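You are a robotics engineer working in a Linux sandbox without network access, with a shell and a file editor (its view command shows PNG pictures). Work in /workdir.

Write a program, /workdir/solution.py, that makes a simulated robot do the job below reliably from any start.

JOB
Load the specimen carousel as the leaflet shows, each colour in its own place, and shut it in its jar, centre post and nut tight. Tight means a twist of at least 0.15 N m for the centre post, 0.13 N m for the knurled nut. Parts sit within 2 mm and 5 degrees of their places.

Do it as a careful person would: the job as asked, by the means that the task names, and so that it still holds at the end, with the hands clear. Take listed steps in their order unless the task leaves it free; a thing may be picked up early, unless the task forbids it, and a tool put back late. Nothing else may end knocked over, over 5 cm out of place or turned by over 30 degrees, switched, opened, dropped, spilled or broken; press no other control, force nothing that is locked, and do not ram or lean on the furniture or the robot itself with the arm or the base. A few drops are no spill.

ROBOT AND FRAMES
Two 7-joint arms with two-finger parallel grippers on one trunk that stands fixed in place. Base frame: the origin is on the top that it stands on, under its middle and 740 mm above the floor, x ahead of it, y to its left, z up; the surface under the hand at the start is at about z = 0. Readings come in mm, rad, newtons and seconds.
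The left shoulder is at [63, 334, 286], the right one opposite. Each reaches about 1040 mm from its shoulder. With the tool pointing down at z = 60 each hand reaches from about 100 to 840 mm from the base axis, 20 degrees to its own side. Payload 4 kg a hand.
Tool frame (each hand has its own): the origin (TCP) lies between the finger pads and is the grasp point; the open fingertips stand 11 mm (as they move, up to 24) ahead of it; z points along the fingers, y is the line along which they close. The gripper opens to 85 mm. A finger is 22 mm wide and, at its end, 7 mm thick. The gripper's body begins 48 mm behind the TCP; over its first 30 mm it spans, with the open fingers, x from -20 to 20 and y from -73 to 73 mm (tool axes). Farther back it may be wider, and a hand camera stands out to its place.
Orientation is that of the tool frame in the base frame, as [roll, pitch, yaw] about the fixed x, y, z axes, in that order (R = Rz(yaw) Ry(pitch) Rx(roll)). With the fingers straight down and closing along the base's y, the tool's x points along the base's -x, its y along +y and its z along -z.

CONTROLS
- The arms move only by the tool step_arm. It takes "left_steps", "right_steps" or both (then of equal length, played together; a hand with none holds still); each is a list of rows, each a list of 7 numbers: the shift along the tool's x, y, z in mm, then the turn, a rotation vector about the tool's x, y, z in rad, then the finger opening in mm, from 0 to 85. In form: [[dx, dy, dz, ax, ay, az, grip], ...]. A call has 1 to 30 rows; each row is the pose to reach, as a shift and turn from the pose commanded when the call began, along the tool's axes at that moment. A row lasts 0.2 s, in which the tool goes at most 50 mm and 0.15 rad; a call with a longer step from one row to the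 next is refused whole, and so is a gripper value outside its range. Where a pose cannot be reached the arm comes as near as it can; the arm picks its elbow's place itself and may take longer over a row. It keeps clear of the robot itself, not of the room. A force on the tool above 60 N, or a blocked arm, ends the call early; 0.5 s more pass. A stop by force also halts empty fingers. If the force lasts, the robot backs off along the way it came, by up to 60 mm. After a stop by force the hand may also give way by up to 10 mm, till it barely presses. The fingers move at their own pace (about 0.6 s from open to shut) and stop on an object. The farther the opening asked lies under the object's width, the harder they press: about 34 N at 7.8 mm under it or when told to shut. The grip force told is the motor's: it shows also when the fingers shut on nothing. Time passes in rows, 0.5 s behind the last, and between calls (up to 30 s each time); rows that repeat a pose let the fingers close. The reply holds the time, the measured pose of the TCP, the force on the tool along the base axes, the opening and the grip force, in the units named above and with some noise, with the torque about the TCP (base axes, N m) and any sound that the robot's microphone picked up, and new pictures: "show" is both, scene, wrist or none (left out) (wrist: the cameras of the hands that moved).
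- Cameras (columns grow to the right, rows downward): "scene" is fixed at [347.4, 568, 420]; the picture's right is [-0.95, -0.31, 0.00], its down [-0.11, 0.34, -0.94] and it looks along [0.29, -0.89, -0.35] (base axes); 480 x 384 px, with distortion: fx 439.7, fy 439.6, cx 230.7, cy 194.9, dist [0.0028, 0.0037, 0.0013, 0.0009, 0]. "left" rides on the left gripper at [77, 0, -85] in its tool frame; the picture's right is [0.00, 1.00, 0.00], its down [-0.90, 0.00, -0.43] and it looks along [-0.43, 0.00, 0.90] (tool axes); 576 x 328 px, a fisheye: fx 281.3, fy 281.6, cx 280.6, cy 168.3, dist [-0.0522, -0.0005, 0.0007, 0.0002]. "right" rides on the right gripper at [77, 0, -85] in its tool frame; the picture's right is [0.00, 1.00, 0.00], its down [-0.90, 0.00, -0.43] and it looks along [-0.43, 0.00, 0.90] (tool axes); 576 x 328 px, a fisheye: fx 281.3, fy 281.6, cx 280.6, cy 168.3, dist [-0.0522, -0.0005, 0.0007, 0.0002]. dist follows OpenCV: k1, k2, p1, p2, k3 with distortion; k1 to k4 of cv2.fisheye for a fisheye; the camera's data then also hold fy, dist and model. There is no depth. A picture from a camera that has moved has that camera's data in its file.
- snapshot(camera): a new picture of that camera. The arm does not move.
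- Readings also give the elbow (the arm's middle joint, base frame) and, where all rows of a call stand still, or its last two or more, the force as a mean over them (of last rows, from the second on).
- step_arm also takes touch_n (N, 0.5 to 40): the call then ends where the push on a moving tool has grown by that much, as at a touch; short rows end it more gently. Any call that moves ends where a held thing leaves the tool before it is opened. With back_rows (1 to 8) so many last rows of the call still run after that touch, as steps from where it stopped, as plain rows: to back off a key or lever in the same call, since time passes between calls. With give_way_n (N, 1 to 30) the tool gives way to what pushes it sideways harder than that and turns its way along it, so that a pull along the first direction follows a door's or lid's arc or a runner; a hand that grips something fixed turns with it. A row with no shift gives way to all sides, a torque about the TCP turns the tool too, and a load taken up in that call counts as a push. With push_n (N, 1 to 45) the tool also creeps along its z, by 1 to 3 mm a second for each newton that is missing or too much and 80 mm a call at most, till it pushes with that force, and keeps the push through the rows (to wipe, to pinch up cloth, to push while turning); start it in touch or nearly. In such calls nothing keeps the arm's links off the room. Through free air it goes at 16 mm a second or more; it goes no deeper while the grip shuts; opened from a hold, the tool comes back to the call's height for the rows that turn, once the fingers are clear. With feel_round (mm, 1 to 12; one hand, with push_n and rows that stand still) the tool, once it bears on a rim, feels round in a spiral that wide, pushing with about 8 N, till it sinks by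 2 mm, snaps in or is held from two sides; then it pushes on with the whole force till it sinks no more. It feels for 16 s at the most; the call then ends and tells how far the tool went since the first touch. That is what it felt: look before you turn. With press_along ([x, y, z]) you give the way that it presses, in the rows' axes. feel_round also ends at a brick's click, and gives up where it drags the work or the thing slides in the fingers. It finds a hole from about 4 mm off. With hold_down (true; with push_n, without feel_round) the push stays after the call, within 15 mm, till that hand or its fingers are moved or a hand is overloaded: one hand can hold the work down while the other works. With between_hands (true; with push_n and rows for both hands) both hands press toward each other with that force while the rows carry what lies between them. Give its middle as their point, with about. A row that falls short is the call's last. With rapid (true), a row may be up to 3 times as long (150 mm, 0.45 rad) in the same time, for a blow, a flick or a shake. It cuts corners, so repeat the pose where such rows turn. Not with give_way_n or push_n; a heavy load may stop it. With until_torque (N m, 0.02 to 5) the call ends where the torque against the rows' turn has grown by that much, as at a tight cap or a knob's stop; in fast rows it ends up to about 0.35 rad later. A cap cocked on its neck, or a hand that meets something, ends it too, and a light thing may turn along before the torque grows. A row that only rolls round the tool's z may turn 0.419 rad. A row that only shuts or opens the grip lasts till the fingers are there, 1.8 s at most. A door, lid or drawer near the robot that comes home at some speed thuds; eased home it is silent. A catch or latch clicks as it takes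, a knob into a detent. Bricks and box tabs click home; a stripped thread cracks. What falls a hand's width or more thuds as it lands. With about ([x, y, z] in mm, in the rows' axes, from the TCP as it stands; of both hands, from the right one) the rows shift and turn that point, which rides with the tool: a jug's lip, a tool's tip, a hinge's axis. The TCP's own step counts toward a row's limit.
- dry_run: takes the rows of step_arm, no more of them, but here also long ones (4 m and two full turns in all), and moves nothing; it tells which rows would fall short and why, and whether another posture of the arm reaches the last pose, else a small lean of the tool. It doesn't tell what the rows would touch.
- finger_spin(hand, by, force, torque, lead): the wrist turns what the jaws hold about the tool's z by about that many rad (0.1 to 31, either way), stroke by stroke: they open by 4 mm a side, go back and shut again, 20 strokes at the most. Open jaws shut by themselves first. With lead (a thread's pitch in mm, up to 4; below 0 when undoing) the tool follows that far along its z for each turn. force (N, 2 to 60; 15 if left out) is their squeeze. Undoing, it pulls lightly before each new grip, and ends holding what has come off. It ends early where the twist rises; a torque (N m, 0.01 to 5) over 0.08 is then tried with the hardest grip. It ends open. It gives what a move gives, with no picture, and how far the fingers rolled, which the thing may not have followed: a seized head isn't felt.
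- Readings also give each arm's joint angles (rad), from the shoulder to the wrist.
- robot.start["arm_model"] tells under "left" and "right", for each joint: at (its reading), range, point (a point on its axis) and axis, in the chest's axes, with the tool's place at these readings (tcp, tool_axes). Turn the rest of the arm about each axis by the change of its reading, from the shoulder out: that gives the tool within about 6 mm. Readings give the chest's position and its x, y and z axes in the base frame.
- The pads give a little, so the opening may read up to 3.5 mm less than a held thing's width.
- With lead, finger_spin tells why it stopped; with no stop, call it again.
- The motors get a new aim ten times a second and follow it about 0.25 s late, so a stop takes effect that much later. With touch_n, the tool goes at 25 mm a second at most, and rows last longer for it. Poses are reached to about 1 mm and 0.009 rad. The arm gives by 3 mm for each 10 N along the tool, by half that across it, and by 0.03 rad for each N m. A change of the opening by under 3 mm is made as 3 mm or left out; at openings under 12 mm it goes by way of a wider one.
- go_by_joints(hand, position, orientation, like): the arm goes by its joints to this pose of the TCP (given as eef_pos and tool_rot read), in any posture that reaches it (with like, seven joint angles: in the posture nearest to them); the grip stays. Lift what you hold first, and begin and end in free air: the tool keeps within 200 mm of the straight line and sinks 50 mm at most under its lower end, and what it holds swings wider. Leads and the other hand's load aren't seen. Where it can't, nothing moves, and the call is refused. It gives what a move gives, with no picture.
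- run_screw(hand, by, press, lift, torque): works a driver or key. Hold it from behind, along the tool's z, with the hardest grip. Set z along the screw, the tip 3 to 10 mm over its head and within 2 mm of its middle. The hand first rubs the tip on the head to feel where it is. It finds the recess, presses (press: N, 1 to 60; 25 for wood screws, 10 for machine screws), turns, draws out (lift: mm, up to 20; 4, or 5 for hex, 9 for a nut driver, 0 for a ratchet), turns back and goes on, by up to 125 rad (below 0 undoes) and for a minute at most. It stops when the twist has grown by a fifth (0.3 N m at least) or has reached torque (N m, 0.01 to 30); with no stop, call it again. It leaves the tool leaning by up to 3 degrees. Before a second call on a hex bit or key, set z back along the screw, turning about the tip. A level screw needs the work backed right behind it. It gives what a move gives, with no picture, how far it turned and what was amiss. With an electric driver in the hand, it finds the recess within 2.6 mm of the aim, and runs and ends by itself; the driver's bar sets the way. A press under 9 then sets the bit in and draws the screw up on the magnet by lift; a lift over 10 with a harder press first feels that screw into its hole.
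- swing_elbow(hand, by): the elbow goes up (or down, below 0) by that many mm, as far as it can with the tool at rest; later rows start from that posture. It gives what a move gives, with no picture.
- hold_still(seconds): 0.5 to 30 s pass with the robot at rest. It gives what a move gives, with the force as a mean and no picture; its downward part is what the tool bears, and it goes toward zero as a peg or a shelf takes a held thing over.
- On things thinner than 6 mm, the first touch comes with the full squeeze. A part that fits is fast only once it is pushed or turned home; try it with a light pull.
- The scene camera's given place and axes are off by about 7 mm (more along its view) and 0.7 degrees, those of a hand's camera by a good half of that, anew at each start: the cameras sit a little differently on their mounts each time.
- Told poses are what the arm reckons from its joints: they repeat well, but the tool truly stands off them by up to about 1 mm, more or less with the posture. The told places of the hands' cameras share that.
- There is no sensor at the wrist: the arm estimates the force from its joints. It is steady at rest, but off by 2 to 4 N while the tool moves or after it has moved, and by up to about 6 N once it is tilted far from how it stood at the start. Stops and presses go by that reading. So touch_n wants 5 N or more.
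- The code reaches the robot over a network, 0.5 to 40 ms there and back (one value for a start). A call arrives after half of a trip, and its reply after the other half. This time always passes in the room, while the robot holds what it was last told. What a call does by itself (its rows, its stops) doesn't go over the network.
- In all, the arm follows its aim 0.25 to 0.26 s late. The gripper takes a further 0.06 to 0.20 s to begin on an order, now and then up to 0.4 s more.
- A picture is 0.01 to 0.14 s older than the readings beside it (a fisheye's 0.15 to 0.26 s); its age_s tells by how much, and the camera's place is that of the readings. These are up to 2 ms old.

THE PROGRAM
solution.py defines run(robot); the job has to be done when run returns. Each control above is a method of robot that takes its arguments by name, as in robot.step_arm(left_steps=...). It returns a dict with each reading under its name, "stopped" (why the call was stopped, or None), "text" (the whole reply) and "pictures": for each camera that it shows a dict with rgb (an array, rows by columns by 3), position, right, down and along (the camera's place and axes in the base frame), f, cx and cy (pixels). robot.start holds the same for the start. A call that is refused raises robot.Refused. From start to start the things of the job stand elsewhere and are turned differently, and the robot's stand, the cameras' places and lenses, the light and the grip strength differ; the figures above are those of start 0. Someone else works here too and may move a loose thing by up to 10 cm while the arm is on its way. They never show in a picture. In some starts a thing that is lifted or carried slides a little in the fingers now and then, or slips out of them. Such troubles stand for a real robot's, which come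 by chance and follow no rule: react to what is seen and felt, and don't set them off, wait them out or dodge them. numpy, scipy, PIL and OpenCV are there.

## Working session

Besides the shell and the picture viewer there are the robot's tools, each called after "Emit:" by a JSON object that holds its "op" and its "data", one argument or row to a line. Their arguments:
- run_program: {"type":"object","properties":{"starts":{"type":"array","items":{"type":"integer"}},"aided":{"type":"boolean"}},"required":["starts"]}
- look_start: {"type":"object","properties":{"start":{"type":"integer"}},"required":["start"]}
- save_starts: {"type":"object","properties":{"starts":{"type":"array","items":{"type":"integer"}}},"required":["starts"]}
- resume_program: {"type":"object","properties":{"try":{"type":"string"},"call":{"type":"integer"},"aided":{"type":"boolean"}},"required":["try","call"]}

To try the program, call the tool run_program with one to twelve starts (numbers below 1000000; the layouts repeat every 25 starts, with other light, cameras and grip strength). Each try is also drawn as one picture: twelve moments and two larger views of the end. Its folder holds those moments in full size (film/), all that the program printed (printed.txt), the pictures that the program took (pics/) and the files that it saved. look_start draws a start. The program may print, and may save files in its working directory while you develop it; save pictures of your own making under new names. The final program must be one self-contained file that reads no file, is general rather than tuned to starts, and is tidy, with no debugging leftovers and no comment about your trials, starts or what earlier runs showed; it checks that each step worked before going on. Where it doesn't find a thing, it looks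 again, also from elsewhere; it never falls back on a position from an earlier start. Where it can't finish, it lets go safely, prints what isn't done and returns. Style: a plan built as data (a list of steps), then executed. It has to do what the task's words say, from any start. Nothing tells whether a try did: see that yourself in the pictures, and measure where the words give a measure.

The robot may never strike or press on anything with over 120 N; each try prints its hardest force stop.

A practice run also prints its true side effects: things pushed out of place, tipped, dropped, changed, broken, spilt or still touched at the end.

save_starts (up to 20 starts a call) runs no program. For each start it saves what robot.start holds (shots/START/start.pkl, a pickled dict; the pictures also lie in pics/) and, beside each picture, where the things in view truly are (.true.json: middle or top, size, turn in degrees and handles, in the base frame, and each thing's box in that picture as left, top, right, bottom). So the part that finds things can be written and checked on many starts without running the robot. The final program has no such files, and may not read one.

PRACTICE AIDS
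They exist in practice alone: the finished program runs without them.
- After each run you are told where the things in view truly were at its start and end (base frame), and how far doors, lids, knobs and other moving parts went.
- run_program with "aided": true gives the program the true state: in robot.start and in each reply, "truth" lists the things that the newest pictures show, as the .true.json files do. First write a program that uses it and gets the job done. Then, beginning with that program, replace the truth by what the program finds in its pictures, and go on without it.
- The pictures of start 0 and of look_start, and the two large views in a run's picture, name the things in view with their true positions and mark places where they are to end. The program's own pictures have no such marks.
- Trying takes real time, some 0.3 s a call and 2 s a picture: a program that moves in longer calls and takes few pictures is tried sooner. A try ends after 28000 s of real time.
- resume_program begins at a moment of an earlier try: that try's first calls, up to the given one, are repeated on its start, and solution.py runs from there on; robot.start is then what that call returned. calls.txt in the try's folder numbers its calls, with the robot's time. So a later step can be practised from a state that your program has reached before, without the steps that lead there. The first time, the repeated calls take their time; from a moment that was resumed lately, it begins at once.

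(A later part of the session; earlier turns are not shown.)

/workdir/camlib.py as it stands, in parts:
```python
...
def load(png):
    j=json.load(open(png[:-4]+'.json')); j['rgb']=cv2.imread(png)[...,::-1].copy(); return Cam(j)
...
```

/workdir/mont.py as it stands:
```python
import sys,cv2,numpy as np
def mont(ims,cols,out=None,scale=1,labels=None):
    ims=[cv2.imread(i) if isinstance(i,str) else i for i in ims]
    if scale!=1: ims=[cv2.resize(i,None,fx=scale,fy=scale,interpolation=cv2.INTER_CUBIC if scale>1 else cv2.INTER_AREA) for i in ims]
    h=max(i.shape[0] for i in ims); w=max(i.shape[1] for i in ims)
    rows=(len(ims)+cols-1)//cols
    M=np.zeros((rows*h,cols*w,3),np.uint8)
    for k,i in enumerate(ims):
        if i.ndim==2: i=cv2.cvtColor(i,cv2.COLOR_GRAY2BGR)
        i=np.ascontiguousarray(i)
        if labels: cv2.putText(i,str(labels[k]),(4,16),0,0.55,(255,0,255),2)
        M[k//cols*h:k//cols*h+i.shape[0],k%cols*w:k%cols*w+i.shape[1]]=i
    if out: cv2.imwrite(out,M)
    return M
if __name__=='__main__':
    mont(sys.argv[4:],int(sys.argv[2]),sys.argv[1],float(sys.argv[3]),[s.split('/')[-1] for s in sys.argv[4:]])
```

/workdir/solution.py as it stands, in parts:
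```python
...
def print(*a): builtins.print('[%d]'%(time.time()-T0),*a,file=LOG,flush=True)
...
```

View /workdir/v/b.png

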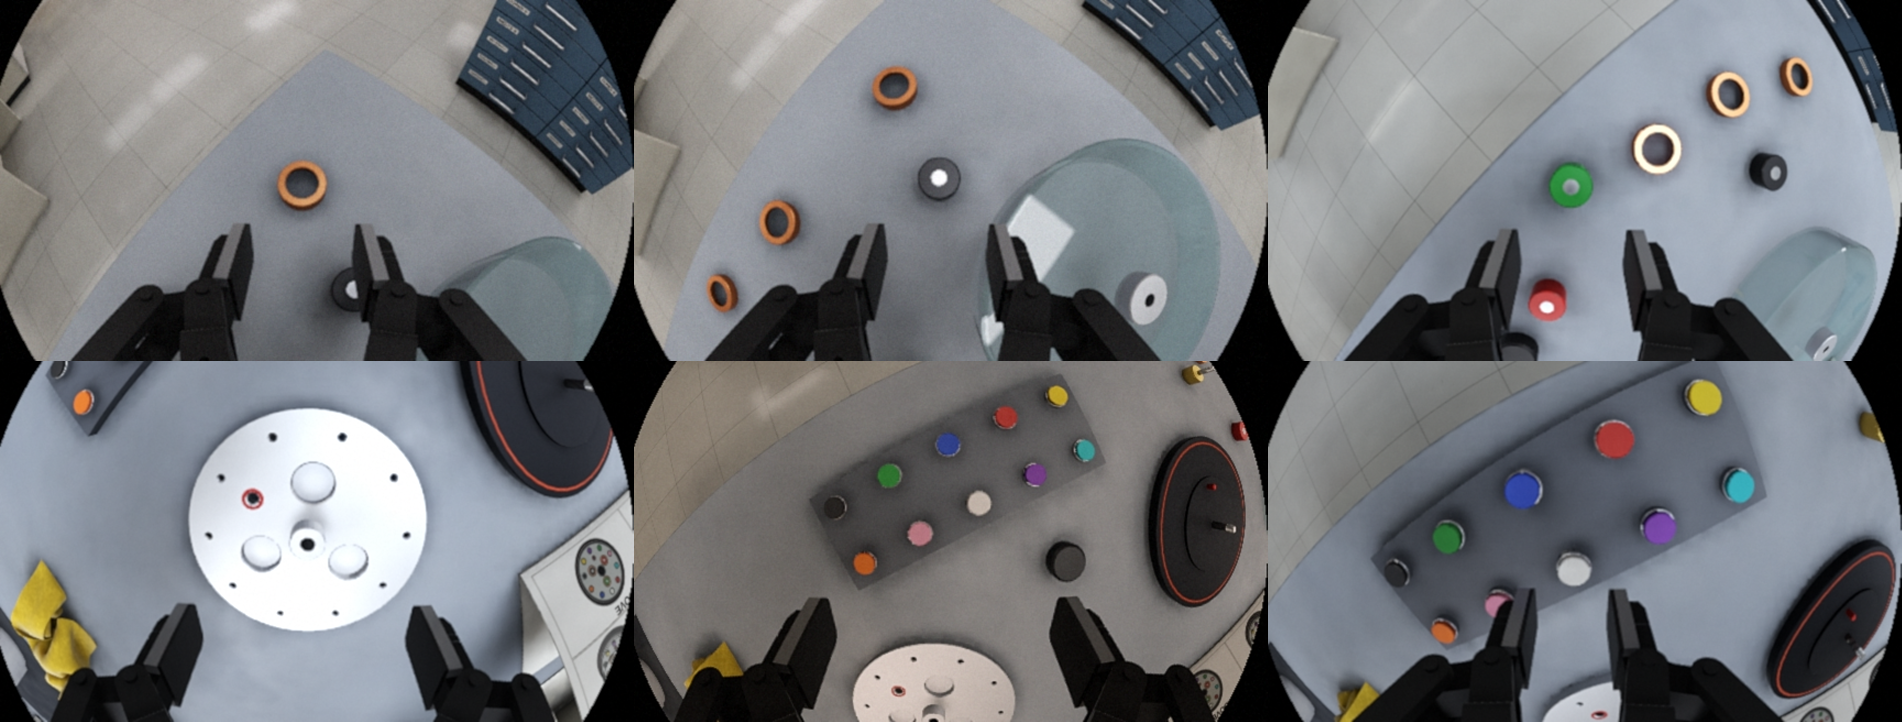

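```bash
cd /workdir; mkdir -p src
cat > src/a_head.py <<'E'
"""Load the specimen carousel as its leaflet shows and shut it in its jar.

The right hand does the work and looks with its own camera. Every part is a turned shape, so it is
found and measured by fitting its outline to the edges in the pictures. Lengths are in mm, and a
pose is a 4 x 4 matrix in the base frame.
"""
from dataclasses import dataclass
from functools import cached_property

import cv2
import numpy as np
from scipy.ndimage import gaussian_filter1d, maximum_filter
from scipy.optimize import least_squares
from scipy.spatial.transform import Rotation

# ---------------------------------------------------------------- the parts


@dataclass(frozen=True)
class Shape:
    """A turned part. Heights count from the face that it rests on."""
    drums: tuple        # its cylinders: (radius, bottom, top)
    marks: tuple        # further circles on its top faces: (radius, height)
    face: tuple         # the top face that shows its colour: (inner radius, outer radius, height)
    width: float = 0    # between the fingers
    tips: float = 0     # height of the fingertips when it is held

    @property
    def radius(self):
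        return max(drum[0] for drum in self.drums)

    @property
    def top(self):
        return max(drum[2] for drum in self.drums)

    @property
    def bottom(self):
        return min(drum[1] for drum in self.drums)


SHAPES = {
    "base": Shape(((95, 0, 15), (4, 15, 55)), (), (55, 95, 15)),
    "plate": Shape(((80, 0, 10), (11, 10, 24)), ((4.4, 24),), (50, 80, 10), 22, 12),
    "post": Shape(((10, 0, 22), (3, 22, 52)), (), (4, 10, 22), 20, 5),
    "mount": Shape(((12.5, 0, 19),), ((4.6, 19),), (5.5, 12.5, 19), 25, 8),
    "collar": Shape(((15, 0, 10),), ((10.5, 10),), (10.5, 15, 10), 30, 1.5),
    "stub": Shape(((9, 0, 6), (8, 6, 10), (1.6, -8, 0)), (), (0, 8, 10), 18, 1.5),
    "lid": Shape(((88, 0, 55), (12, 55, 68)), ((3.5, 68),), (4.5, 12, 68), 24, 57),
    "nut": Shape(((15, 0, 16),), (), (0, 15, 16), 30, 3),
}
SEAL = (87.5, 16)           # the red ring on the base: radius, height
KEY_CIRCLE = 42             # the key pin and its red-ringed hole lie this far from the axis
KEY_RING, KEY_PIN_TOP = 5.8, 31
PLATE_SEAT, PLATE_TOP, RACK_TOP = 20, 30, 12

# ---------------------------------------------------------------- geometry

UP = np.array([0.0, 0.0, 1.0])


def pose_of(position, axes=np.eye(3)):
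    pose = np.eye(4)
    pose[:3, :3], pose[:3, 3] = axes, position
    return pose


def moved(pose, points):
    return np.asarray(points, float) @ pose[:3, :3].T + pose[:3, 3]


def turn(vector):
    return Rotation.from_rotvec(vector).as_matrix()


def unit(vector):
    return vector / np.maximum(np.linalg.norm(vector, axis=-1, keepdims=True), 1e-9)


def wrapped(angle):
    return (angle + np.pi) % (2 * np.pi) - np.pi


def polar(radius, angle, height=0.0):
    return np.stack(np.broadcast_arrays(radius * np.cos(angle), radius * np.sin(angle), height), -1)


def circle(radius, height, spacing=1.2, most=120):
    """Points on a level circle about the z axis, and its direction at each."""
    angles = np.linspace(0, 2 * np.pi, int(np.clip(2 * np.pi * radius / spacing, 16, most)), endpoint=False)
    return polar(radius, angles, height), polar(1.0, angles + np.pi / 2)


def hidden(drums, points, eye):
    """Which points the drums hide from the eye, all in the drums' own frame."""
    ray = eye - points
    covered = np.zeros(len(points), bool)
    rise = np.where(np.abs(ray[:, 2]) < 1e-6, 1e-6, ray[:, 2])
    nearest = -(points[:, :2] * ray[:, :2]).sum(1) / np.maximum((ray[:, :2] ** 2).sum(1), 1e-9)
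    for radius, bottom, top in drums:
        ends = (np.array([[bottom + 0.2], [top - 0.2]]) - points[:, 2]) / rise
        first, last = np.maximum(ends.min(0), 0), np.minimum(ends.max(0), 1)
        closest = points[:, :2] + np.clip(nearest, first, last)[:, None] * ray[:, :2]
        covered |= (first < last) & (np.linalg.norm(closest, axis=1) < radius - 0.2)
    return covered


def outline(shape, eye):
    """The edges of a shape that show from the eye, in its own frame: points and directions."""
    bearing, distance = np.arctan2(eye[1], eye[0]), np.hypot(eye[0], eye[1])
    pieces = [circle(*mark) for mark in shape.marks if eye[2] > mark[1]]
    for radius, bottom, top in shape.drums:
        spread = np.arccos(min(radius / max(distance, 1e-6), 1))
        for height, face_shows in ((top, eye[2] > top), (bottom, eye[2] < bottom)):
            points, directions = circle(radius, height)
            shows = face_shows | (np.abs(wrapped(np.arctan2(points[:, 1], points[:, 0]) - bearing)) < spread)
            pieces.append((points[shows], directions[shows]))
        count = int((top - bottom) * distance / np.linalg.norm(eye) / 1.2)
        for side in (-spread, spread) if spread and count else ():
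            heights = bottom + (top - bottom) * (np.arange(count) + 0.5) / count
            pieces.append((polar(radius, bearing + side, heights), np.tile(UP, (count, 1))))
    points, directions = (np.concatenate(column) for column in zip(*pieces))
    shows = ~hidden(shape.drums, points, eye)
    return points[shows], directions[shows]


def tip_lead(opening):
    """How far the fingertips stand ahead of the TCP; they swing on links 57 mm long."""
    return np.sqrt(57 ** 2 - (opening / 2 - 5) ** 2) - 32.4


def finger_blocks(opening):
    """The corners of the convex blocks that make up both fingers, in the tool frame."""
    gap, tip = opening / 2, tip_lead(opening)
    profiles = [(11, [(gap, tip), (gap + 8, tip), (gap + 15, tip - 16), (gap + 16, tip - 40), (gap, tip - 40)]),
                (14, [(gap, tip - 38), (gap + 16, tip - 34), (gap + 33, tip - 46), (gap + 33, tip - 60), (gap, tip - 60)]),
                (20, [(gap + 1, tip - 40), (gap + 14, tip - 40), (22, -78), (5, -78)]),
                (11, [(gap + 20, tip - 48), (gap + 33, tip - 46), (72, -68 - opening / 5), (50, -85)])]
    return [np.array([(x, side * y, z) for x in (-half, half) for y, z in profile])
            for half, profile in profiles for side in (-1, 1)]
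E
cat > src/b_see.py <<'E'


# ---------------------------------------------------------------- pictures


class Camera:
    """The hand's fisheye: its lens, its place on the tool and the colour it gives the bench."""

    def __init__(self, picture, tool):
        self.focal = np.array([picture["f"], picture["fy"]])
        self.middle = np.array([picture["cx"], picture["cy"]])
        self.bend = np.r_[picture["dist"][::-1], 1.0]
        axes = Rotation.from_matrix(np.column_stack([picture[name] for name in ("right", "down", "along")]))
        self.mount = np.linalg.inv(tool) @ pose_of(picture["position"], axes.as_matrix())
        self.grey = np.full(3, 140, np.float32)
        rows, columns = picture["rgb"].shape[:2]
        self.field = np.zeros((rows, columns), np.uint8)
        cv2.circle(self.field, tuple(int(v) for v in self.middle), int(0.485 * columns), 1, -1)
        self.field[:2] = self.field[-2:] = 0

    def pixels(self, points):
        off_axis = np.maximum(np.hypot(points[..., 0], points[..., 1]), 1e-9)
        angle = np.minimum(np.arctan2(off_axis, points[..., 2]), 1.6)
        scale = angle * np.polyval(self.bend, angle ** 2) / off_axis
        return points[..., :2] * scale[..., None] * self.focal + self.middle

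    def clear_of_fingers(self, opening):
        mask = self.field.copy()
        for block in finger_blocks(opening):
            edges = np.linspace(block[:, None], block[None], 4).reshape(-1, 3)
            hull = cv2.convexHull(self.pixels(moved(np.linalg.inv(self.mount), edges)).round().astype(np.int32))
            cv2.fillConvexPoly(mask, hull, 0)
        return mask


def sample(image, pixels, method=cv2.INTER_LINEAR):
    grid = pixels.astype(np.float32).reshape(-1, pixels.shape[-2], 2)
    return cv2.remap(image, grid, None, method).reshape(pixels.shape[:-1] + image.shape[2:])


class View:
    """One picture, with the pose of the tool when it was taken."""

    def __init__(self, camera, rgb, tool, opening):
        self.camera, self.rgb, self.tool, self.opening = camera, rgb, tool, opening

    @cached_property
    def image(self):
        """The colours, scaled so that the bench is (1, 1, 1)."""
        return self.rgb.astype(np.float32) / self.camera.grey

    @cached_property
    def slopes(self):
        smooth = cv2.GaussianBlur(self.image, (0, 0), 0.8)
        return [cv2.Sobel(smooth, -1, *order, scale=1 / 8) for order in ((1, 0), (0, 1))]

    @cached_property
    def clear(self):
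        return self.camera.clear_of_fingers(self.opening)

    @property
    def eye(self):
        return self.tool @ self.camera.mount

    def project(self, points):
        return self.camera.pixels(moved(np.linalg.inv(self.eye), points))

    def sees(self, pixels):
        return sample(self.clear, pixels, cv2.INTER_NEAREST) > 0

    def across(self, points, directions):
        """Where an edge lies in the picture, and the direction across it there."""
        pixels = self.project(points)
        along = unit(self.project(points + 0.1 * directions) - pixels)
        return pixels, np.column_stack([along[:, 1], -along[:, 0]])

    def level(self, xs, ys, height):
        """The picture as a map of a level plane, indexed [x, y], and where the map is valid."""
        pixels = self.project(np.stack(np.broadcast_arrays(xs[:, None], ys[None], height), -1))
        return sample(self.image, pixels), self.sees(pixels)

    def colours(self, points):
        pixels = self.project(points)
        return sample(self.image, pixels)[self.sees(pixels)]


def redness(colours):
    return (colours[..., 0] - colours[..., 1]) / (colours[..., 0] + colours[..., 1] + 0.5)


@dataclass
class Trace:
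    """What a picture shows along an expected edge."""
    view: View
    points: np.ndarray      # the model points whose edge was found
    pixels: np.ndarray
    normals: np.ndarray
    sought: int             # how many model points were in sight

    def misfit(self, pose):
        return ((self.view.project(moved(pose, self.points)) - self.pixels) * self.normals).sum(1)


def trace(view, pose, points, directions, reach, sort="edge"):
    """Look across an expected line, up to reach pixels, for an edge or for the middle of a red stripe."""
    pixels, normals = view.across(moved(pose, points), directions @ pose[:3, :3].T)
    offsets = np.arange(-reach - 2, reach + 2.01, 0.25)
    lines = pixels[:, None] + offsets[:, None] * normals[:, None]
    if not len(lines):
        return Trace(view, points, pixels, normals, 0)
    colours = sample(view.image, lines)
    if sort == "stripe":
        strength, least = gaussian_filter1d(redness(colours), 3, axis=1), 0.06
    else:
        strength, least = 4 * np.linalg.norm(gaussian_filter1d(colours, 2, axis=1, order=1), axis=2), 0.035
    offsets, strength = offsets[7:-7], strength[:, 7:-7]
    before, at, after = strength[:, :-2], strength[:, 1:-1], strength[:, 2:]
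    peaks = np.where((at >= before) & (at >= after), at, 0)
    best = np.arange(len(lines)), (peaks * np.exp(-0.7 * (offsets[1:-1] / reach) ** 2)).argmax(1)
    shift = (before[best] - after[best]) / (2 * (before[best] + after[best] - 2 * at[best]) - 1e-9)
    found = pixels + (offsets[1:-1][best[1]] + 0.25 * np.clip(shift, -1, 1))[:, None] * normals
    in_sight = view.sees(lines).all(1)
    good = in_sight & (peaks[best] > least)
    return Trace(view, points[good], found[good], normals[good], int(in_sight.sum()))


def shifted(pose, change, axes=np.eye(3)):
    """The pose after a shift along, and a turn about, the given axes."""
    return pose_of(pose[:3, 3] + axes @ change[:3], turn(axes @ change[3:]) @ pose[:3, :3])


def settle(tracer, pose, leeway, reaches, axes=np.eye(3), expected=None):
    """Fit a pose to what tracer(pose, reach) finds; leeway tells how far each of its six values may stray.

    Returns the pose and the share of the lines in sight that the pictures bear out."""
    expected = pose if expected is None else expected
    leeway = np.asarray(leeway, float)
    basis = np.diag(leeway)[:, leeway > 0]
    start = np.r_[axes.T @ (pose[:3, 3] - expected[:3, 3]),
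                  axes.T @ Rotation.from_matrix(pose[:3, :3] @ expected[:3, :3].T).as_rotvec()]
    values = np.linalg.pinv(basis) @ start
    for reach in reaches:
        traces = tracer(shifted(expected, basis @ values, axes), reach)

        def misfits(trial):
            at = shifted(expected, basis @ trial, axes)
            return np.concatenate([t.misfit(at) for t in traces])

        for _ in range(3):
            errors = misfits(values)
            slopes = np.column_stack([(misfits(values + step) - errors) / 1e-3 for step in 1e-3 * np.eye(len(values))])
            weights = 1 / (1 + (errors / (0.3 * reach)) ** 2)
            values = values - np.linalg.solve(slopes.T @ (weights[:, None] * slopes) + np.eye(len(values)),
                                              slopes.T @ (weights * errors) + values)
    borne_out = (np.abs(misfits(values)) < 0.9).sum() / max(sum(t.sought for t in traces), 25)
    return shifted(expected, basis @ values, axes), borne_out


def outline_from(view, shape, pose):
    return outline(shape, moved(np.linalg.inv(pose), view.eye[:3, 3]))


def best_shift(views, shape, pose, shifts):
    """The pose under the one of the shifts that lays the shape's outline best on the pictures' edges."""
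    total, count = np.zeros(len(shifts)), np.zeros(len(shifts))
    for view in views:
        points, directions = outline_from(view, shape, pose)
        points = moved(pose, points)
        normals = view.across(points, directions @ pose[:3, :3].T)[1]
        pixels = view.project(points + shifts[:, None])
        strength = np.linalg.norm(sum(sample(slope, pixels) * normals[:, [k]] for k, slope in enumerate(view.slopes)), axis=2)
        in_sight = view.sees(pixels)
        total += (in_sight * strength / (strength + 0.1)).sum(1)
        count += in_sight.sum(1)
    return pose_of(pose[:3, 3] + shifts[np.argmax(total / (count + 20))], pose[:3, :3])


def grid(span, step, first=np.eye(3)[0], second=np.eye(3)[1]):
    values = np.arange(-span, span + step / 2, step)
    return (values[:, None, None] * first + values[None, :, None] * second).reshape(-1, 3)


def shape_tracer(views, shape):
    return lambda pose, reach: [trace(view, pose, *outline_from(view, shape, pose), reach) for view in views]


def fit_standing(views, shape, pose, span=4):
    """Measure where a part stands whose level is known."""
    pose = best_shift(views, shape, pose, grid(span, 0.5))
    return settle(shape_tracer(views, shape), pose, (3, 3, 0, 0, 0, 0), (1.5, 1.25))


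# ---------------------------------------------------------------- the base and the plate


def seal_traces(views, pose, reach, occluders=()):
    traces = []
    for view in views:
        points, directions = circle(*SEAL)
        shows = in_the_open(view, moved(pose, points), occluders)
        traces.append(trace(view, pose, points[shows], directions[shows], reach, "stripe"))
    return traces


def in_the_open(view, points, occluders):
    """Which points are not hidden by one of the (shape, pose) pairs."""
    shows = np.ones(len(points), bool)
    for shape, pose in occluders:
        inverse = np.linalg.inv(pose)
        drums = [(radius + 1.5, bottom, top + 1) for radius, bottom, top in shape.drums]
        shows &= ~hidden(drums, moved(inverse, points), moved(inverse, view.eye[:3, 3]))
    return shows


def plate_traces(views, pose, reach, occluders=()):
    """The plate's rim and the red ring round its key hole, which lies on the pose's x axis."""
    radius, _, top = SHAPES["plate"].drums[0]
    ring, ring_directions = circle(KEY_RING, top)
    lines = [(*circle(radius, top), "edge"), (ring + (KEY_CIRCLE, 0, 0), ring_directions, "stripe")]
    traces = []
    for view in views:
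        for points, directions, sort in lines:
            shows = in_the_open(view, moved(pose, points), occluders)
            traces.append(trace(view, pose, points[shows], directions[shows], reach, sort))
    return traces


def key_bearing(views, centre, mark):
    """The bearing about centre at which the red mark, given as points about its own middle, shows best."""
    bearings = np.radians(np.arange(0, 360, 0.5))
    total, count = np.zeros(len(bearings)), np.zeros(len(bearings))
    for view in views:
        pixels = view.project(centre + polar(KEY_CIRCLE, bearings)[:, None] + mark)
        in_sight = view.sees(pixels)
        total += (redness(sample(view.image, pixels)) * in_sight).sum(1)
        count += in_sight.sum(1)
    red = total / (count + 0.1 * len(mark))
    excess = np.maximum(red - (red.max() + np.median(red)) / 2, 0)
    excess *= np.abs(wrapped(bearings - bearings[red.argmax()])) < 0.2
    return np.angle(excess @ np.exp(1j * bearings)), red.max() - np.median(red)


def key_pin_bearing(views, centre):
    mark = np.concatenate([circle(2.2, height)[0] for height in np.linspace(PLATE_SEAT + 1, KEY_PIN_TOP, 5)])
    return key_bearing(views, centre, mark)


def key_hole_bearing(views, centre):
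    return key_bearing(views, centre, circle(KEY_RING, SHAPES["plate"].drums[0][2])[0])


def ring_kernel(radius):
    offsets = np.arange(-int(radius) - 3, int(radius) + 4)
    spots = offsets[:, None] + 1j * offsets[None]
    weights = np.exp(-0.5 * (np.abs(spots) - radius) ** 2)
    return (weights / weights.sum()).astype(np.float32), np.angle(spots)


def convolved(image, kernel):
    return cv2.filter2D(image.astype(np.float32), -1, kernel.astype(np.float32), borderType=cv2.BORDER_CONSTANT)


def find_seal(views, centre, span):
    """The middle of the base, by its red ring, and how well that shows."""
    xs, ys = (np.arange(c - span - 100, c + span + 100) for c in centre[:2])
    kernel = ring_kernel(SEAL[0])[0]
    best, place = 0, None
    for view in views:
        image, valid = view.level(xs, ys, SEAL[1])
        red = redness(image)
        stripe = np.clip(cv2.GaussianBlur(red, (0, 0), 1.5) - cv2.GaussianBlur(red, (0, 0), 6), 0, 0.04) * valid
        score = convolved(stripe / 0.04, kernel)
        i, j = np.unravel_index(score.argmax(), score.shape)
        if score[i, j] > best:
            best, place = score[i, j], np.array([xs[i], ys[j], 0])
    return place, best


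def bench_colour(views, base):
    around = np.concatenate([circle(radius, 0)[0] for radius in range(115, 160, 5)]) + base
    raw = []
    for view in views:
        pixels = view.project(around)
        raw.append(sample(view.rgb, pixels)[view.sees(pixels)])
    return np.median(np.concatenate(raw), axis=0).astype(np.float32)


def calibrate(views, base):
    """Correct the camera's place on the tool from pictures of the base's red ring.

    Returns the middle of the base and the share of the ring that the pictures bear out."""
    camera = views[0].camera
    given, leeway = camera.mount, np.array([4, 4, 4, 0.007, 0.007, 0.007])

    def adopt(values):
        camera.mount = given @ shifted(np.eye(4), values[:6] * leeway)
        return pose_of(base + np.r_[values[6:], 0])

    def misfits(values):
        pose = adopt(values)
        return np.concatenate([t.misfit(pose) for t in traces] + [values[:6]])

    values = np.zeros(8)
    for reach in (14, 8, 4, 2, 2):
        traces = seal_traces(views, adopt(values), reach)
        values = least_squares(misfits, values, loss="soft_l1", f_scale=0.4).x
    borne_out = min((np.abs(t.misfit(adopt(values))) < 1).sum() / max(t.sought, 1) for t in traces if t.sought > 30)
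    return adopt(values)[:3, 3], borne_out
E
cat > tlib.py <<'E'
import glob,json,pickle,sys,time,cv2,numpy as np
np.set_printoptions(precision=2,suppress=True,linewidth=200)
for f in sorted(glob.glob('/workdir/src/[a-y]_*.py')): exec(compile(open(f).read(),f,'exec'))
from mont import mont
NOM=pose_of([77,0,-85],np.array([[0,1,0],[-0.9026,0,-0.4305],[-0.4305,0,0.9026]]).T)
def pic(png):
    j=json.load(open(png[:-4]+'.json')); j['rgb']=cv2.imread(png)[...,::-1].copy(); return j
def toolof(j):
    return pose_of(j['position'],Rotation.from_matrix(np.column_stack([j[n] for n in('right','down','along')])).as_matrix())@np.linalg.inv(NOM)
def loadrun(d,openings):
    J=[pic(f) for f in sorted(glob.glob(d+'/pics/*_right.png'))[1:]]
    cam=Camera(J[0],toolof(J[0])); return cam,[View(cam,j['rgb'],toolof(j),w) for j,w in zip(J,openings)]
def truth(s):
    T={}
    for c in ['scene','left','right']:
        for t in json.load(open(f'/workdir/shots/{s%25}/pics/000_{c}.true.json'))['things']: T[tuple(t['centre'])]=t
    return list(T.values())
def draw(view,items,scale=3,box=None,mask=False,gain=1):
    im=np.clip(view.image[...,::-1]*140*gain,0,255).astype(np.uint8)
    if mask: im[cv2.morphologyEx(view.clear,cv2.MORPH_GRADIENT,np.ones((2,2)))>0]=(0,255,0)
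    P=[view.project(moved(p,outline_from(view,s,p)[0])) for s,p in items]
    if box is None: x0=y0=0
    else:
        c=P[0].mean(0) if box[0] is None else box[:2]; h=box[2]; x0,y0=int(c[0]-h),int(c[1]-h)
        im=cv2.warpAffine(im,np.float32([[1,0,-x0],[0,1,-y0]]),(2*h,2*h))
    im=cv2.resize(im,None,fx=scale,fy=scale,interpolation=cv2.INTER_CUBIC)
    for p in P:
        for u,v in p: cv2.circle(im,(int((u-x0+.5)*scale),int((v-y0+.5)*scale)),1 if scale>4 else 0,(255,0,255) if scale<5 else (255,255,0),-1)
    return im
def dataset(s):
    cam,V=loadrun(f'runs/009_start{s}',[85]*3+[44]*3+[85]*6+[30])
    b,sc=find_seal(V[:2],(560,-350),200); cam.grey=bench_colour(V[:2],b)
    for v in V: v.__dict__.pop('image',None)
    m0=cam.mount; b,ok=calibrate(V[:2]+V[6:9],b)
    for v in V: v.__dict__.pop('clear',None)
    return cam,V,b,sc,ok,np.linalg.inv(m0)@cam.mount
E
cat > t1.py <<'E'
from tlib import *
ims=[]
for s in range(101,113):
    t=time.time(); cam,V,b,sc,ok,d=dataset(s); T=truth(s); tb=[x for x in T if x['name']=='jar base'][0]; tp=[x for x in T if x['name']=='carousel plate'][0]
    k=[key_pin_bearing([v],b) for v in V[6:9]]
    c=np.r_[tp['centre'][:2],0]; kb=key_hole_bearing([V[10]],c)
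    P,q=settle(lambda p,r:plate_traces([V[10]],p,r),pose_of(c,turn(UP*kb[0])),(3,3,1,0,0,.05),(3,2,1.5))
    print(s,'%.2f %.2f'%(sc,ok),cam.grey,d[:3,3],np.degrees(Rotation.from_matrix(d[:3,:3]).as_rotvec()),'base',b[:2]-tb['centre'][:2],np.degrees([x[0] for x in k])+90-tb['yaw'],np.array([x[1] for x in k]),'plate',P[:3,3]-c,'%.1f %.2f'%(np.degrees(np.arctan2(P[1,0],P[0,0]))+90-tp['yaw']%360,q),'%.1fs'%(time.time()-t))
    if s in(105,107): ims+=[draw(V[3],[],1.1,mask=True,gain=1.5),draw(V[10],[(SHAPES['plate'],P)],1.1,mask=True,gain=1.2),draw(V[12],[],1.1,mask=True,gain=1.5)]
mont(ims,3,'v/a.png')
E
python3 t1.py
```

```text
101 0.99 0.98 [137. 139. 142.] [-4.7  -2.57 -6.27] [-0.34  0.09  0.22] base [-0.79 -0.28] [-0.73  0.06 -0.46] [0.34 0.41 0.38] plate [ 0.01  0.41 -0.2 ] -0.1 0.99 0.4s
102 1.00 1.00 [143. 151. 156.] [-0.91 -2.85 -0.46] [ 0.02 -0.19 -0.24] base [0.2  1.21] [-0.71 -0.22 -0.66] [0.37 0.39 0.39] plate [ 0.01  1.45 -0.23] 0.6 1.00 0.4s
103 1.00 1.00 [145. 149. 161.] [0.66 3.07 6.05] [-0.04  0.04  0.19] base [0.6  0.97] [-0.61  0.76 -1.12] [0.31 0.39 0.35] plate [-0.28  0.87  0.4 ] 0.2 1.00 0.4s
104 1.00 0.91 [146. 154. 157.] [-1.41  0.27 -3.22] [-0.02  0.17  0.06] base [-0.6 -0.3] [-0.08  1.46 -0.84] [0.36 0.38 0.41] plate [ 0.19 -0.97 -0.01] 0.5 1.00 0.3s
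105 1.00 0.99 [141.  144.  151.5] [ 2.4  -1.18 -2.81] [-0.02  0.11 -0.32] base [-0.08  0.73] [-0.45  0.6  -0.36] [0.35 0.41 0.39] plate [ 0.2  -0.77 -0.13] 0.1 1.00 0.4s
106 0.99 0.97 [169. 173. 182.] [-0.01  1.28 -5.35] [-0.47  0.23  0.57] base [0.74 1.41] [0.36 0.65 0.6 ] [0.35 0.37 0.36] plate [ 0.78  1.62 -0.38] 0.1 1.00 0.3s
107 1.00 1.00 [159. 170. 184.] [ 1.57 -2.22  1.23] [ 0.14  0.13 -0.33] base [-0.44  1.34] [-0.54  0.03 -0.23] [0.37 0.39 0.37] plate [-1.16  0.19 -0.07] 0.7 1.00 0.3s
108 1.00 1.00 [164. 164. 168.] [-2.14 -0.63  4.54] [-0.17  0.44  0.19] base [-1.    0.41] [-0.52  0.64 -0.37] [0.34 0.39 0.33] plate [-0.34  0.53 -0.06] 0.0 1.00 0.3s
109 1.00 1.00 [188. 192. 194.] [4.18 0.05 1.08] [ 0.41  0.13 -0.04] base [0.37 1.05] [-0.64 -0.29 -0.65] [0.33 0.36 0.36] plate [-0.09  0.08 -0.33] 0.5 1.00 0.3s
110 1.00 1.00 [143. 138. 135.] [-1.84  0.63  8.65] [-0.18  0.68  0.51] base [0.7  0.77] [-0.3   0.34  0.34] [0.36 0.43 0.37] plate [ 0.87  1.32 -0.4 ] 0.3 1.00 0.3s
111 1.00 0.99 [156.  160.  158.5] [-4.12 -0.26 -2.09] [-0.42  0.37 -0.07] base [-1.43  1.18] [-0.05  0.09  0.15] [0.35 0.41 0.34] plate [-0.54  0.09 -0.19] 0.0 1.00 0.3s
112 1.00 0.88 [176. 175. 177.] [-0.27 -2.26  0.91] [-0.49 -0.62  0.34] base [-0.31  1.02] [-0.12  0.16 -0.41] [0.34 0.37 0.36] plate [ 0.34 -0.37  0.03] 0.3 1.00 0.3s
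```

View /workdir/v/a.png

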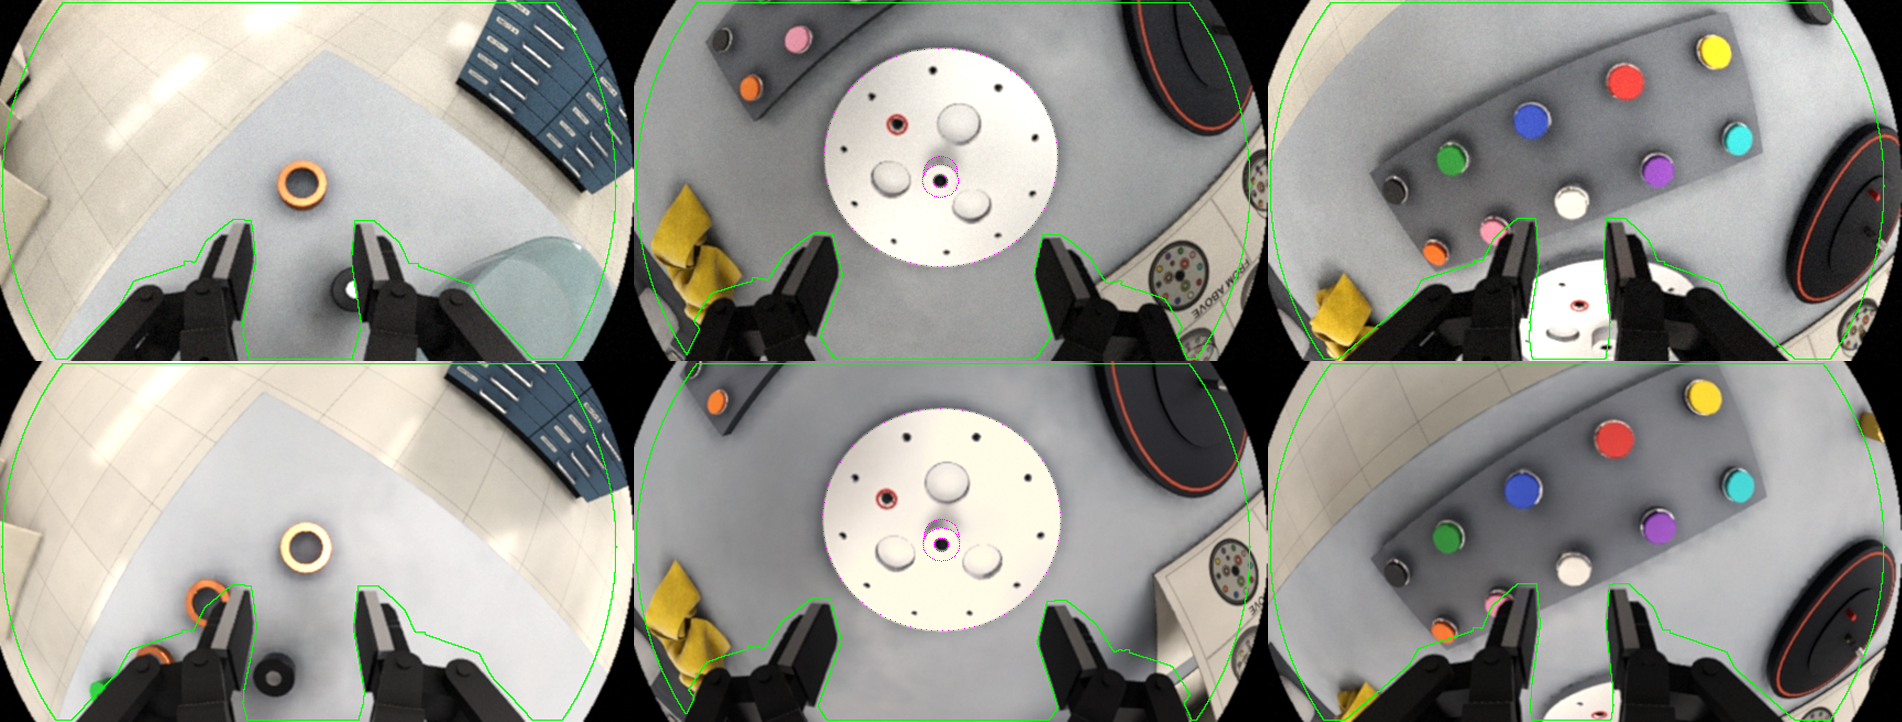

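```bash
cd /workdir; cat > src/c_find.py <<'E'


# ---------------------------------------------------------------- telling the parts apart

# hue in degrees with its leeway, then the ranges of saturation and of brightness (the bench has 1)
PAINTS = {
    "yellow": (54, 12, (0.45, 1), (0.6, 9)), "orange": (27, 11, (0.45, 1), (0.6, 9)),
    "red": (3, 11, (0.45, 1), (0.5, 9)), "pink": (345, 14, (0.15, 0.45), (0.8, 9)),
    "purple": (283, 20, (0.3, 1), (0.4, 9)), "blue": (228, 18, (0.3, 1), (0.4, 9)),
    "teal": (178, 18, (0.3, 1), (0.5, 9)), "green": (125, 22, (0.25, 1), (0.4, 9)),
    "brass": (48, 11, (0.3, 1), (0.5, 9)), "copper": (27, 11, (0.25, 1), (0.5, 9)),
    "white": (0, 999, (0, 0.13), (0.95, 9)), "black": (0, 999, (0, 0.25), (0, 0.6)),
}


def tint(colours):
    """Hue, saturation and brightness of a patch; highlights have little say in it."""
    chroma = colours @ np.exp(2j * np.pi / 3 * np.arange(3))
    brightness = colours.max(1)
    return (np.degrees(np.angle(chroma.sum())) % 360,
            np.percentile(np.abs(chroma) / (brightness + 0.1), 70), np.median(brightness))


def within(value, low, high, fade):
    return np.exp(-(max(low - value, value - high, 0) / fade) ** 2)


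def paint_match(colours, paint):
    hue, saturation, brightness = tint(colours)
    wanted, leeway, saturations, brightnesses = PAINTS[paint]
    off = abs((hue - wanted + 180) % 360 - 180)
    return within(off, 0, leeway / 2, leeway) * within(saturation, *saturations, 0.08) * within(brightness, *brightnesses, 0.15)


def coat(view, shape, pose):
    """The colours of the part's face and of the wall below it."""
    inner, outer, height = shape.face
    depth = height - next(bottom for _, bottom, top in shape.drums if top == height)
    face = [circle(radius, height, 3)[0] for radius in np.linspace(inner + 1, outer - 1, 3)]
    wall = [circle(outer, height - share * depth, 3)[0] for share in (0.2, 0.4, 0.6)]
    points = np.concatenate(face + wall)
    shows = ~hidden(shape.drums, points, moved(np.linalg.inv(pose), view.eye[:3, 3]))
    return view.colours(moved(pose, points[shows])) if shows.any() else np.zeros((0, 3))


def circle_map(view, xs, ys, radius, height):
    """For each spot of a level plane, how much of a circle about it runs along edges, and how much is in sight."""
    image, valid = view.level(xs, ys, height)
    image = cv2.GaussianBlur(image, (0, 0), 0.8)
    slope = cv2.Sobel(image, -1, 0, 1, scale=1 / 8) + 1j * cv2.Sobel(image, -1, 1, 0, scale=1 / 8)
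    lie = (slope ** 2).sum(2) / ((np.abs(slope) ** 2).sum(2) + 0.025 ** 2) * valid
    weights, angles = ring_kernel(radius)
    return (convolved(lie.real, weights * np.cos(2 * angles)) + convolved(lie.imag, weights * np.sin(2 * angles)),
            convolved(valid, weights))


def candidates(views, shape, centre, span):
    """Spots within span of centre, and on its level, at which the circles of the shape's top show."""
    reach = int(span + shape.radius + 4)
    xs, ys = (np.arange(-reach, reach + 1) + c for c in centre[:2])
    rings = [(shape.face[1], shape.face[2]), *shape.marks]
    maps = [circle_map(view, xs, ys, radius, centre[2] + height) for view in views for radius, height in rings]
    score = sum(m[0] for m in maps) / (sum(m[1] for m in maps) + 0.2 * len(rings))
    peaks = np.argwhere((score == maximum_filter(score, 9)) & (score > 0.2))
    spots = [np.array([xs[i], ys[j], centre[2]]) for i, j in sorted(peaks, key=lambda ij: -score[tuple(ij)])]
    return [spot for spot in spots if np.abs(spot - centre).max() <= span][:150]
E
cat > t2.py <<'E'
from tlib import *
import collections
S=collections.defaultdict(list)
order=['white','blue','orange','black','yellow','purple','green','pink']
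for s in range(101,113):
    cam,V,b,sc,ok,d=dataset(s); T=truth(s)
    mounts=[t for t in T if t['name']=='small mount']; 
    def nm(t):
        return t['name']
    for kind,lvl in (('mount',0),('collar',0),('stub',12),('post',0),('nut',0),('lid',0)):
        t0=time.time(); sh=SHAPES[kind]; C=candidates(V[:3],sh,np.array([640,-300,lvl]),450); out=[]
        for c in C[:25]:
            P,q=fit_standing(V[:3],sh,pose_of(c),2)
            col=np.concatenate([coat(v,sh,P) for v in V[:3]])
            if len(col)>20: out.append((q,P[:3,3],np.array(tint(col))))
        if s in(101,110):
            print(s,kind,len(C),'%.1fs'%(time.time()-t0))
            for q,p,t in sorted(out,key=lambda o:-o[0])[:{'stub':12,'mount':5,'collar':4}.get(kind,3)]: print('   %.2f'%q,p[:2].round(0),t)
    if s==110: break
E
python3 t2.py
```

```text
101 mount 134 2.1s
   0.91 [ 882. -516.] [26.97  0.04  0.66]
   0.90 [ 781. -423.] [123.23   0.35   1.01]
   0.89 [ 745. -372.] [2.02 0.56 1.15]
   0.63 [ 918. -477.] [28.75  0.33  1.03]
   0.63 [ 304. -520.] [34.79  0.13  0.89]
101 collar 78 2.3s
   0.84 [ 922. -480.] [30.15  0.35  1.51]
   0.82 [ 857. -366.] [24.24  0.43  1.26]
   0.78 [ 831. -289.] [20.43  0.49  0.99]
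   0.72 [ 322. -174.] [31.49  0.04  1.4 ]
101 stub 150 1.3s
   0.83 [451.  -2.] [348.16   0.28   1.21]
   0.82 [563. -93.] [179.14   0.57   1.07]
   0.79 [556. -25.] [2.16 0.63 1.05]
   0.79 [414.  28.] [20.7   0.66  1.18]
   0.78 [481.  36.] [123.89   0.47   0.83]
   0.78 [518.   5.] [230.58   0.52   0.94]
   0.78 [488. -32.] [35.27  0.07  1.34]
   0.78 [593. -56.] [50.74  0.67  1.37]
   0.72 [ 301. -537.] [29.61  0.2   0.76]
   0.71 [526. -63.] [280.2    0.44   0.9 ]
   0.70 [ 235. -600.] [112.06   0.31   0.44]
   0.68 [ 321. -554.] [29.19  0.26  0.77]
101 post 150 1.3s
   0.79 [ 690. -299.] [44.74  0.47  1.1 ]
   0.67 [ 323. -555.] [25.7   0.23  0.95]
   0.56 [ 234. -599.] [93.98  0.26  0.59]
101 nut 150 1.3s
   0.87 [ 746. -246.] [339.77   0.03   0.25]
   0.83 [ 921. -478.] [27.75  0.33  1.01]
   0.71 [ 829. -290.] [19.82  0.41  0.71]
101 lid 150 2.7s
   0.64 [ 697. -529.] [34.87  0.05  1.57]
   0.53 [ 320. -479.] [33.93  0.14  0.87]
   0.46 [ 419. -560.] [31.12  0.11  1.02]
110 mount 142 2.0s
   0.97 [ 739. -388.] [2.19 0.59 1.16]
   0.95 [ 834. -467.] [31.4   0.03  0.59]
   0.94 [ 796. -422.] [123.39   0.37   1.01]
   0.69 [ 252. -609.] [50.09  0.07  0.98]
   0.67 [ 442. -670.] [23.02  0.18  0.88]
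110 collar 67 2.2s
   0.92 [ 921. -422.] [33.4   0.29  1.67]
   0.86 [ 800. -293.] [21.9   0.49  1.02]
   0.82 [ 869. -349.] [22.95  0.46  1.12]
   0.72 [ 490. -180.] [19.66  0.03  0.41]
110 stub 150 1.3s
   0.86 [474. -61.] [346.73   0.26   1.26]
   0.86 [ 544. -126.] [281.02   0.47   0.95]
   0.85 [578. -90.] [2.41 0.64 1.06]
   0.85 [510. -94.] [29.92  0.05  1.42]
   0.83 [507. -25.] [122.94   0.48   0.87]
   0.81 [439. -29.] [23.49  0.66  1.13]
   0.81 [ 255. -606.] [56.23  0.07  1.02]
   0.81 [ 580. -159.] [179.71   0.65   1.06]
   0.77 [ 613. -123.] [51.31  0.71  1.33]
   0.77 [542. -57.] [230.49   0.52   0.93]
   0.75 [ 255. -607.] [56.15  0.07  1.02]
   0.68 [ 353. -715.] [304.88   0.29   0.46]
110 post 150 1.2s
   0.81 [ 746. -277.] [43.25  0.52  0.9 ]
   0.73 [ 313. -127.] [23.48  0.05  1.37]
   0.69 [ 509. -567.] [40.65  0.13  0.63]
110 nut 150 1.2s
   0.87 [ 921. -421.] [28.67  0.27  1.15]
   0.69 [ 254. -608.] [47.17  0.07  1.01]
   0.69 [ 247. -613.] [51.23  0.07  0.96]
110 lid 150 2.6s
   0.69 [ 740. -575.] [23.39  0.03  1.41]
   0.59 [ 426. -580.] [32.48  0.13  0.82]
   0.53 [ 274. -560.] [51.77  0.07  0.94]
```

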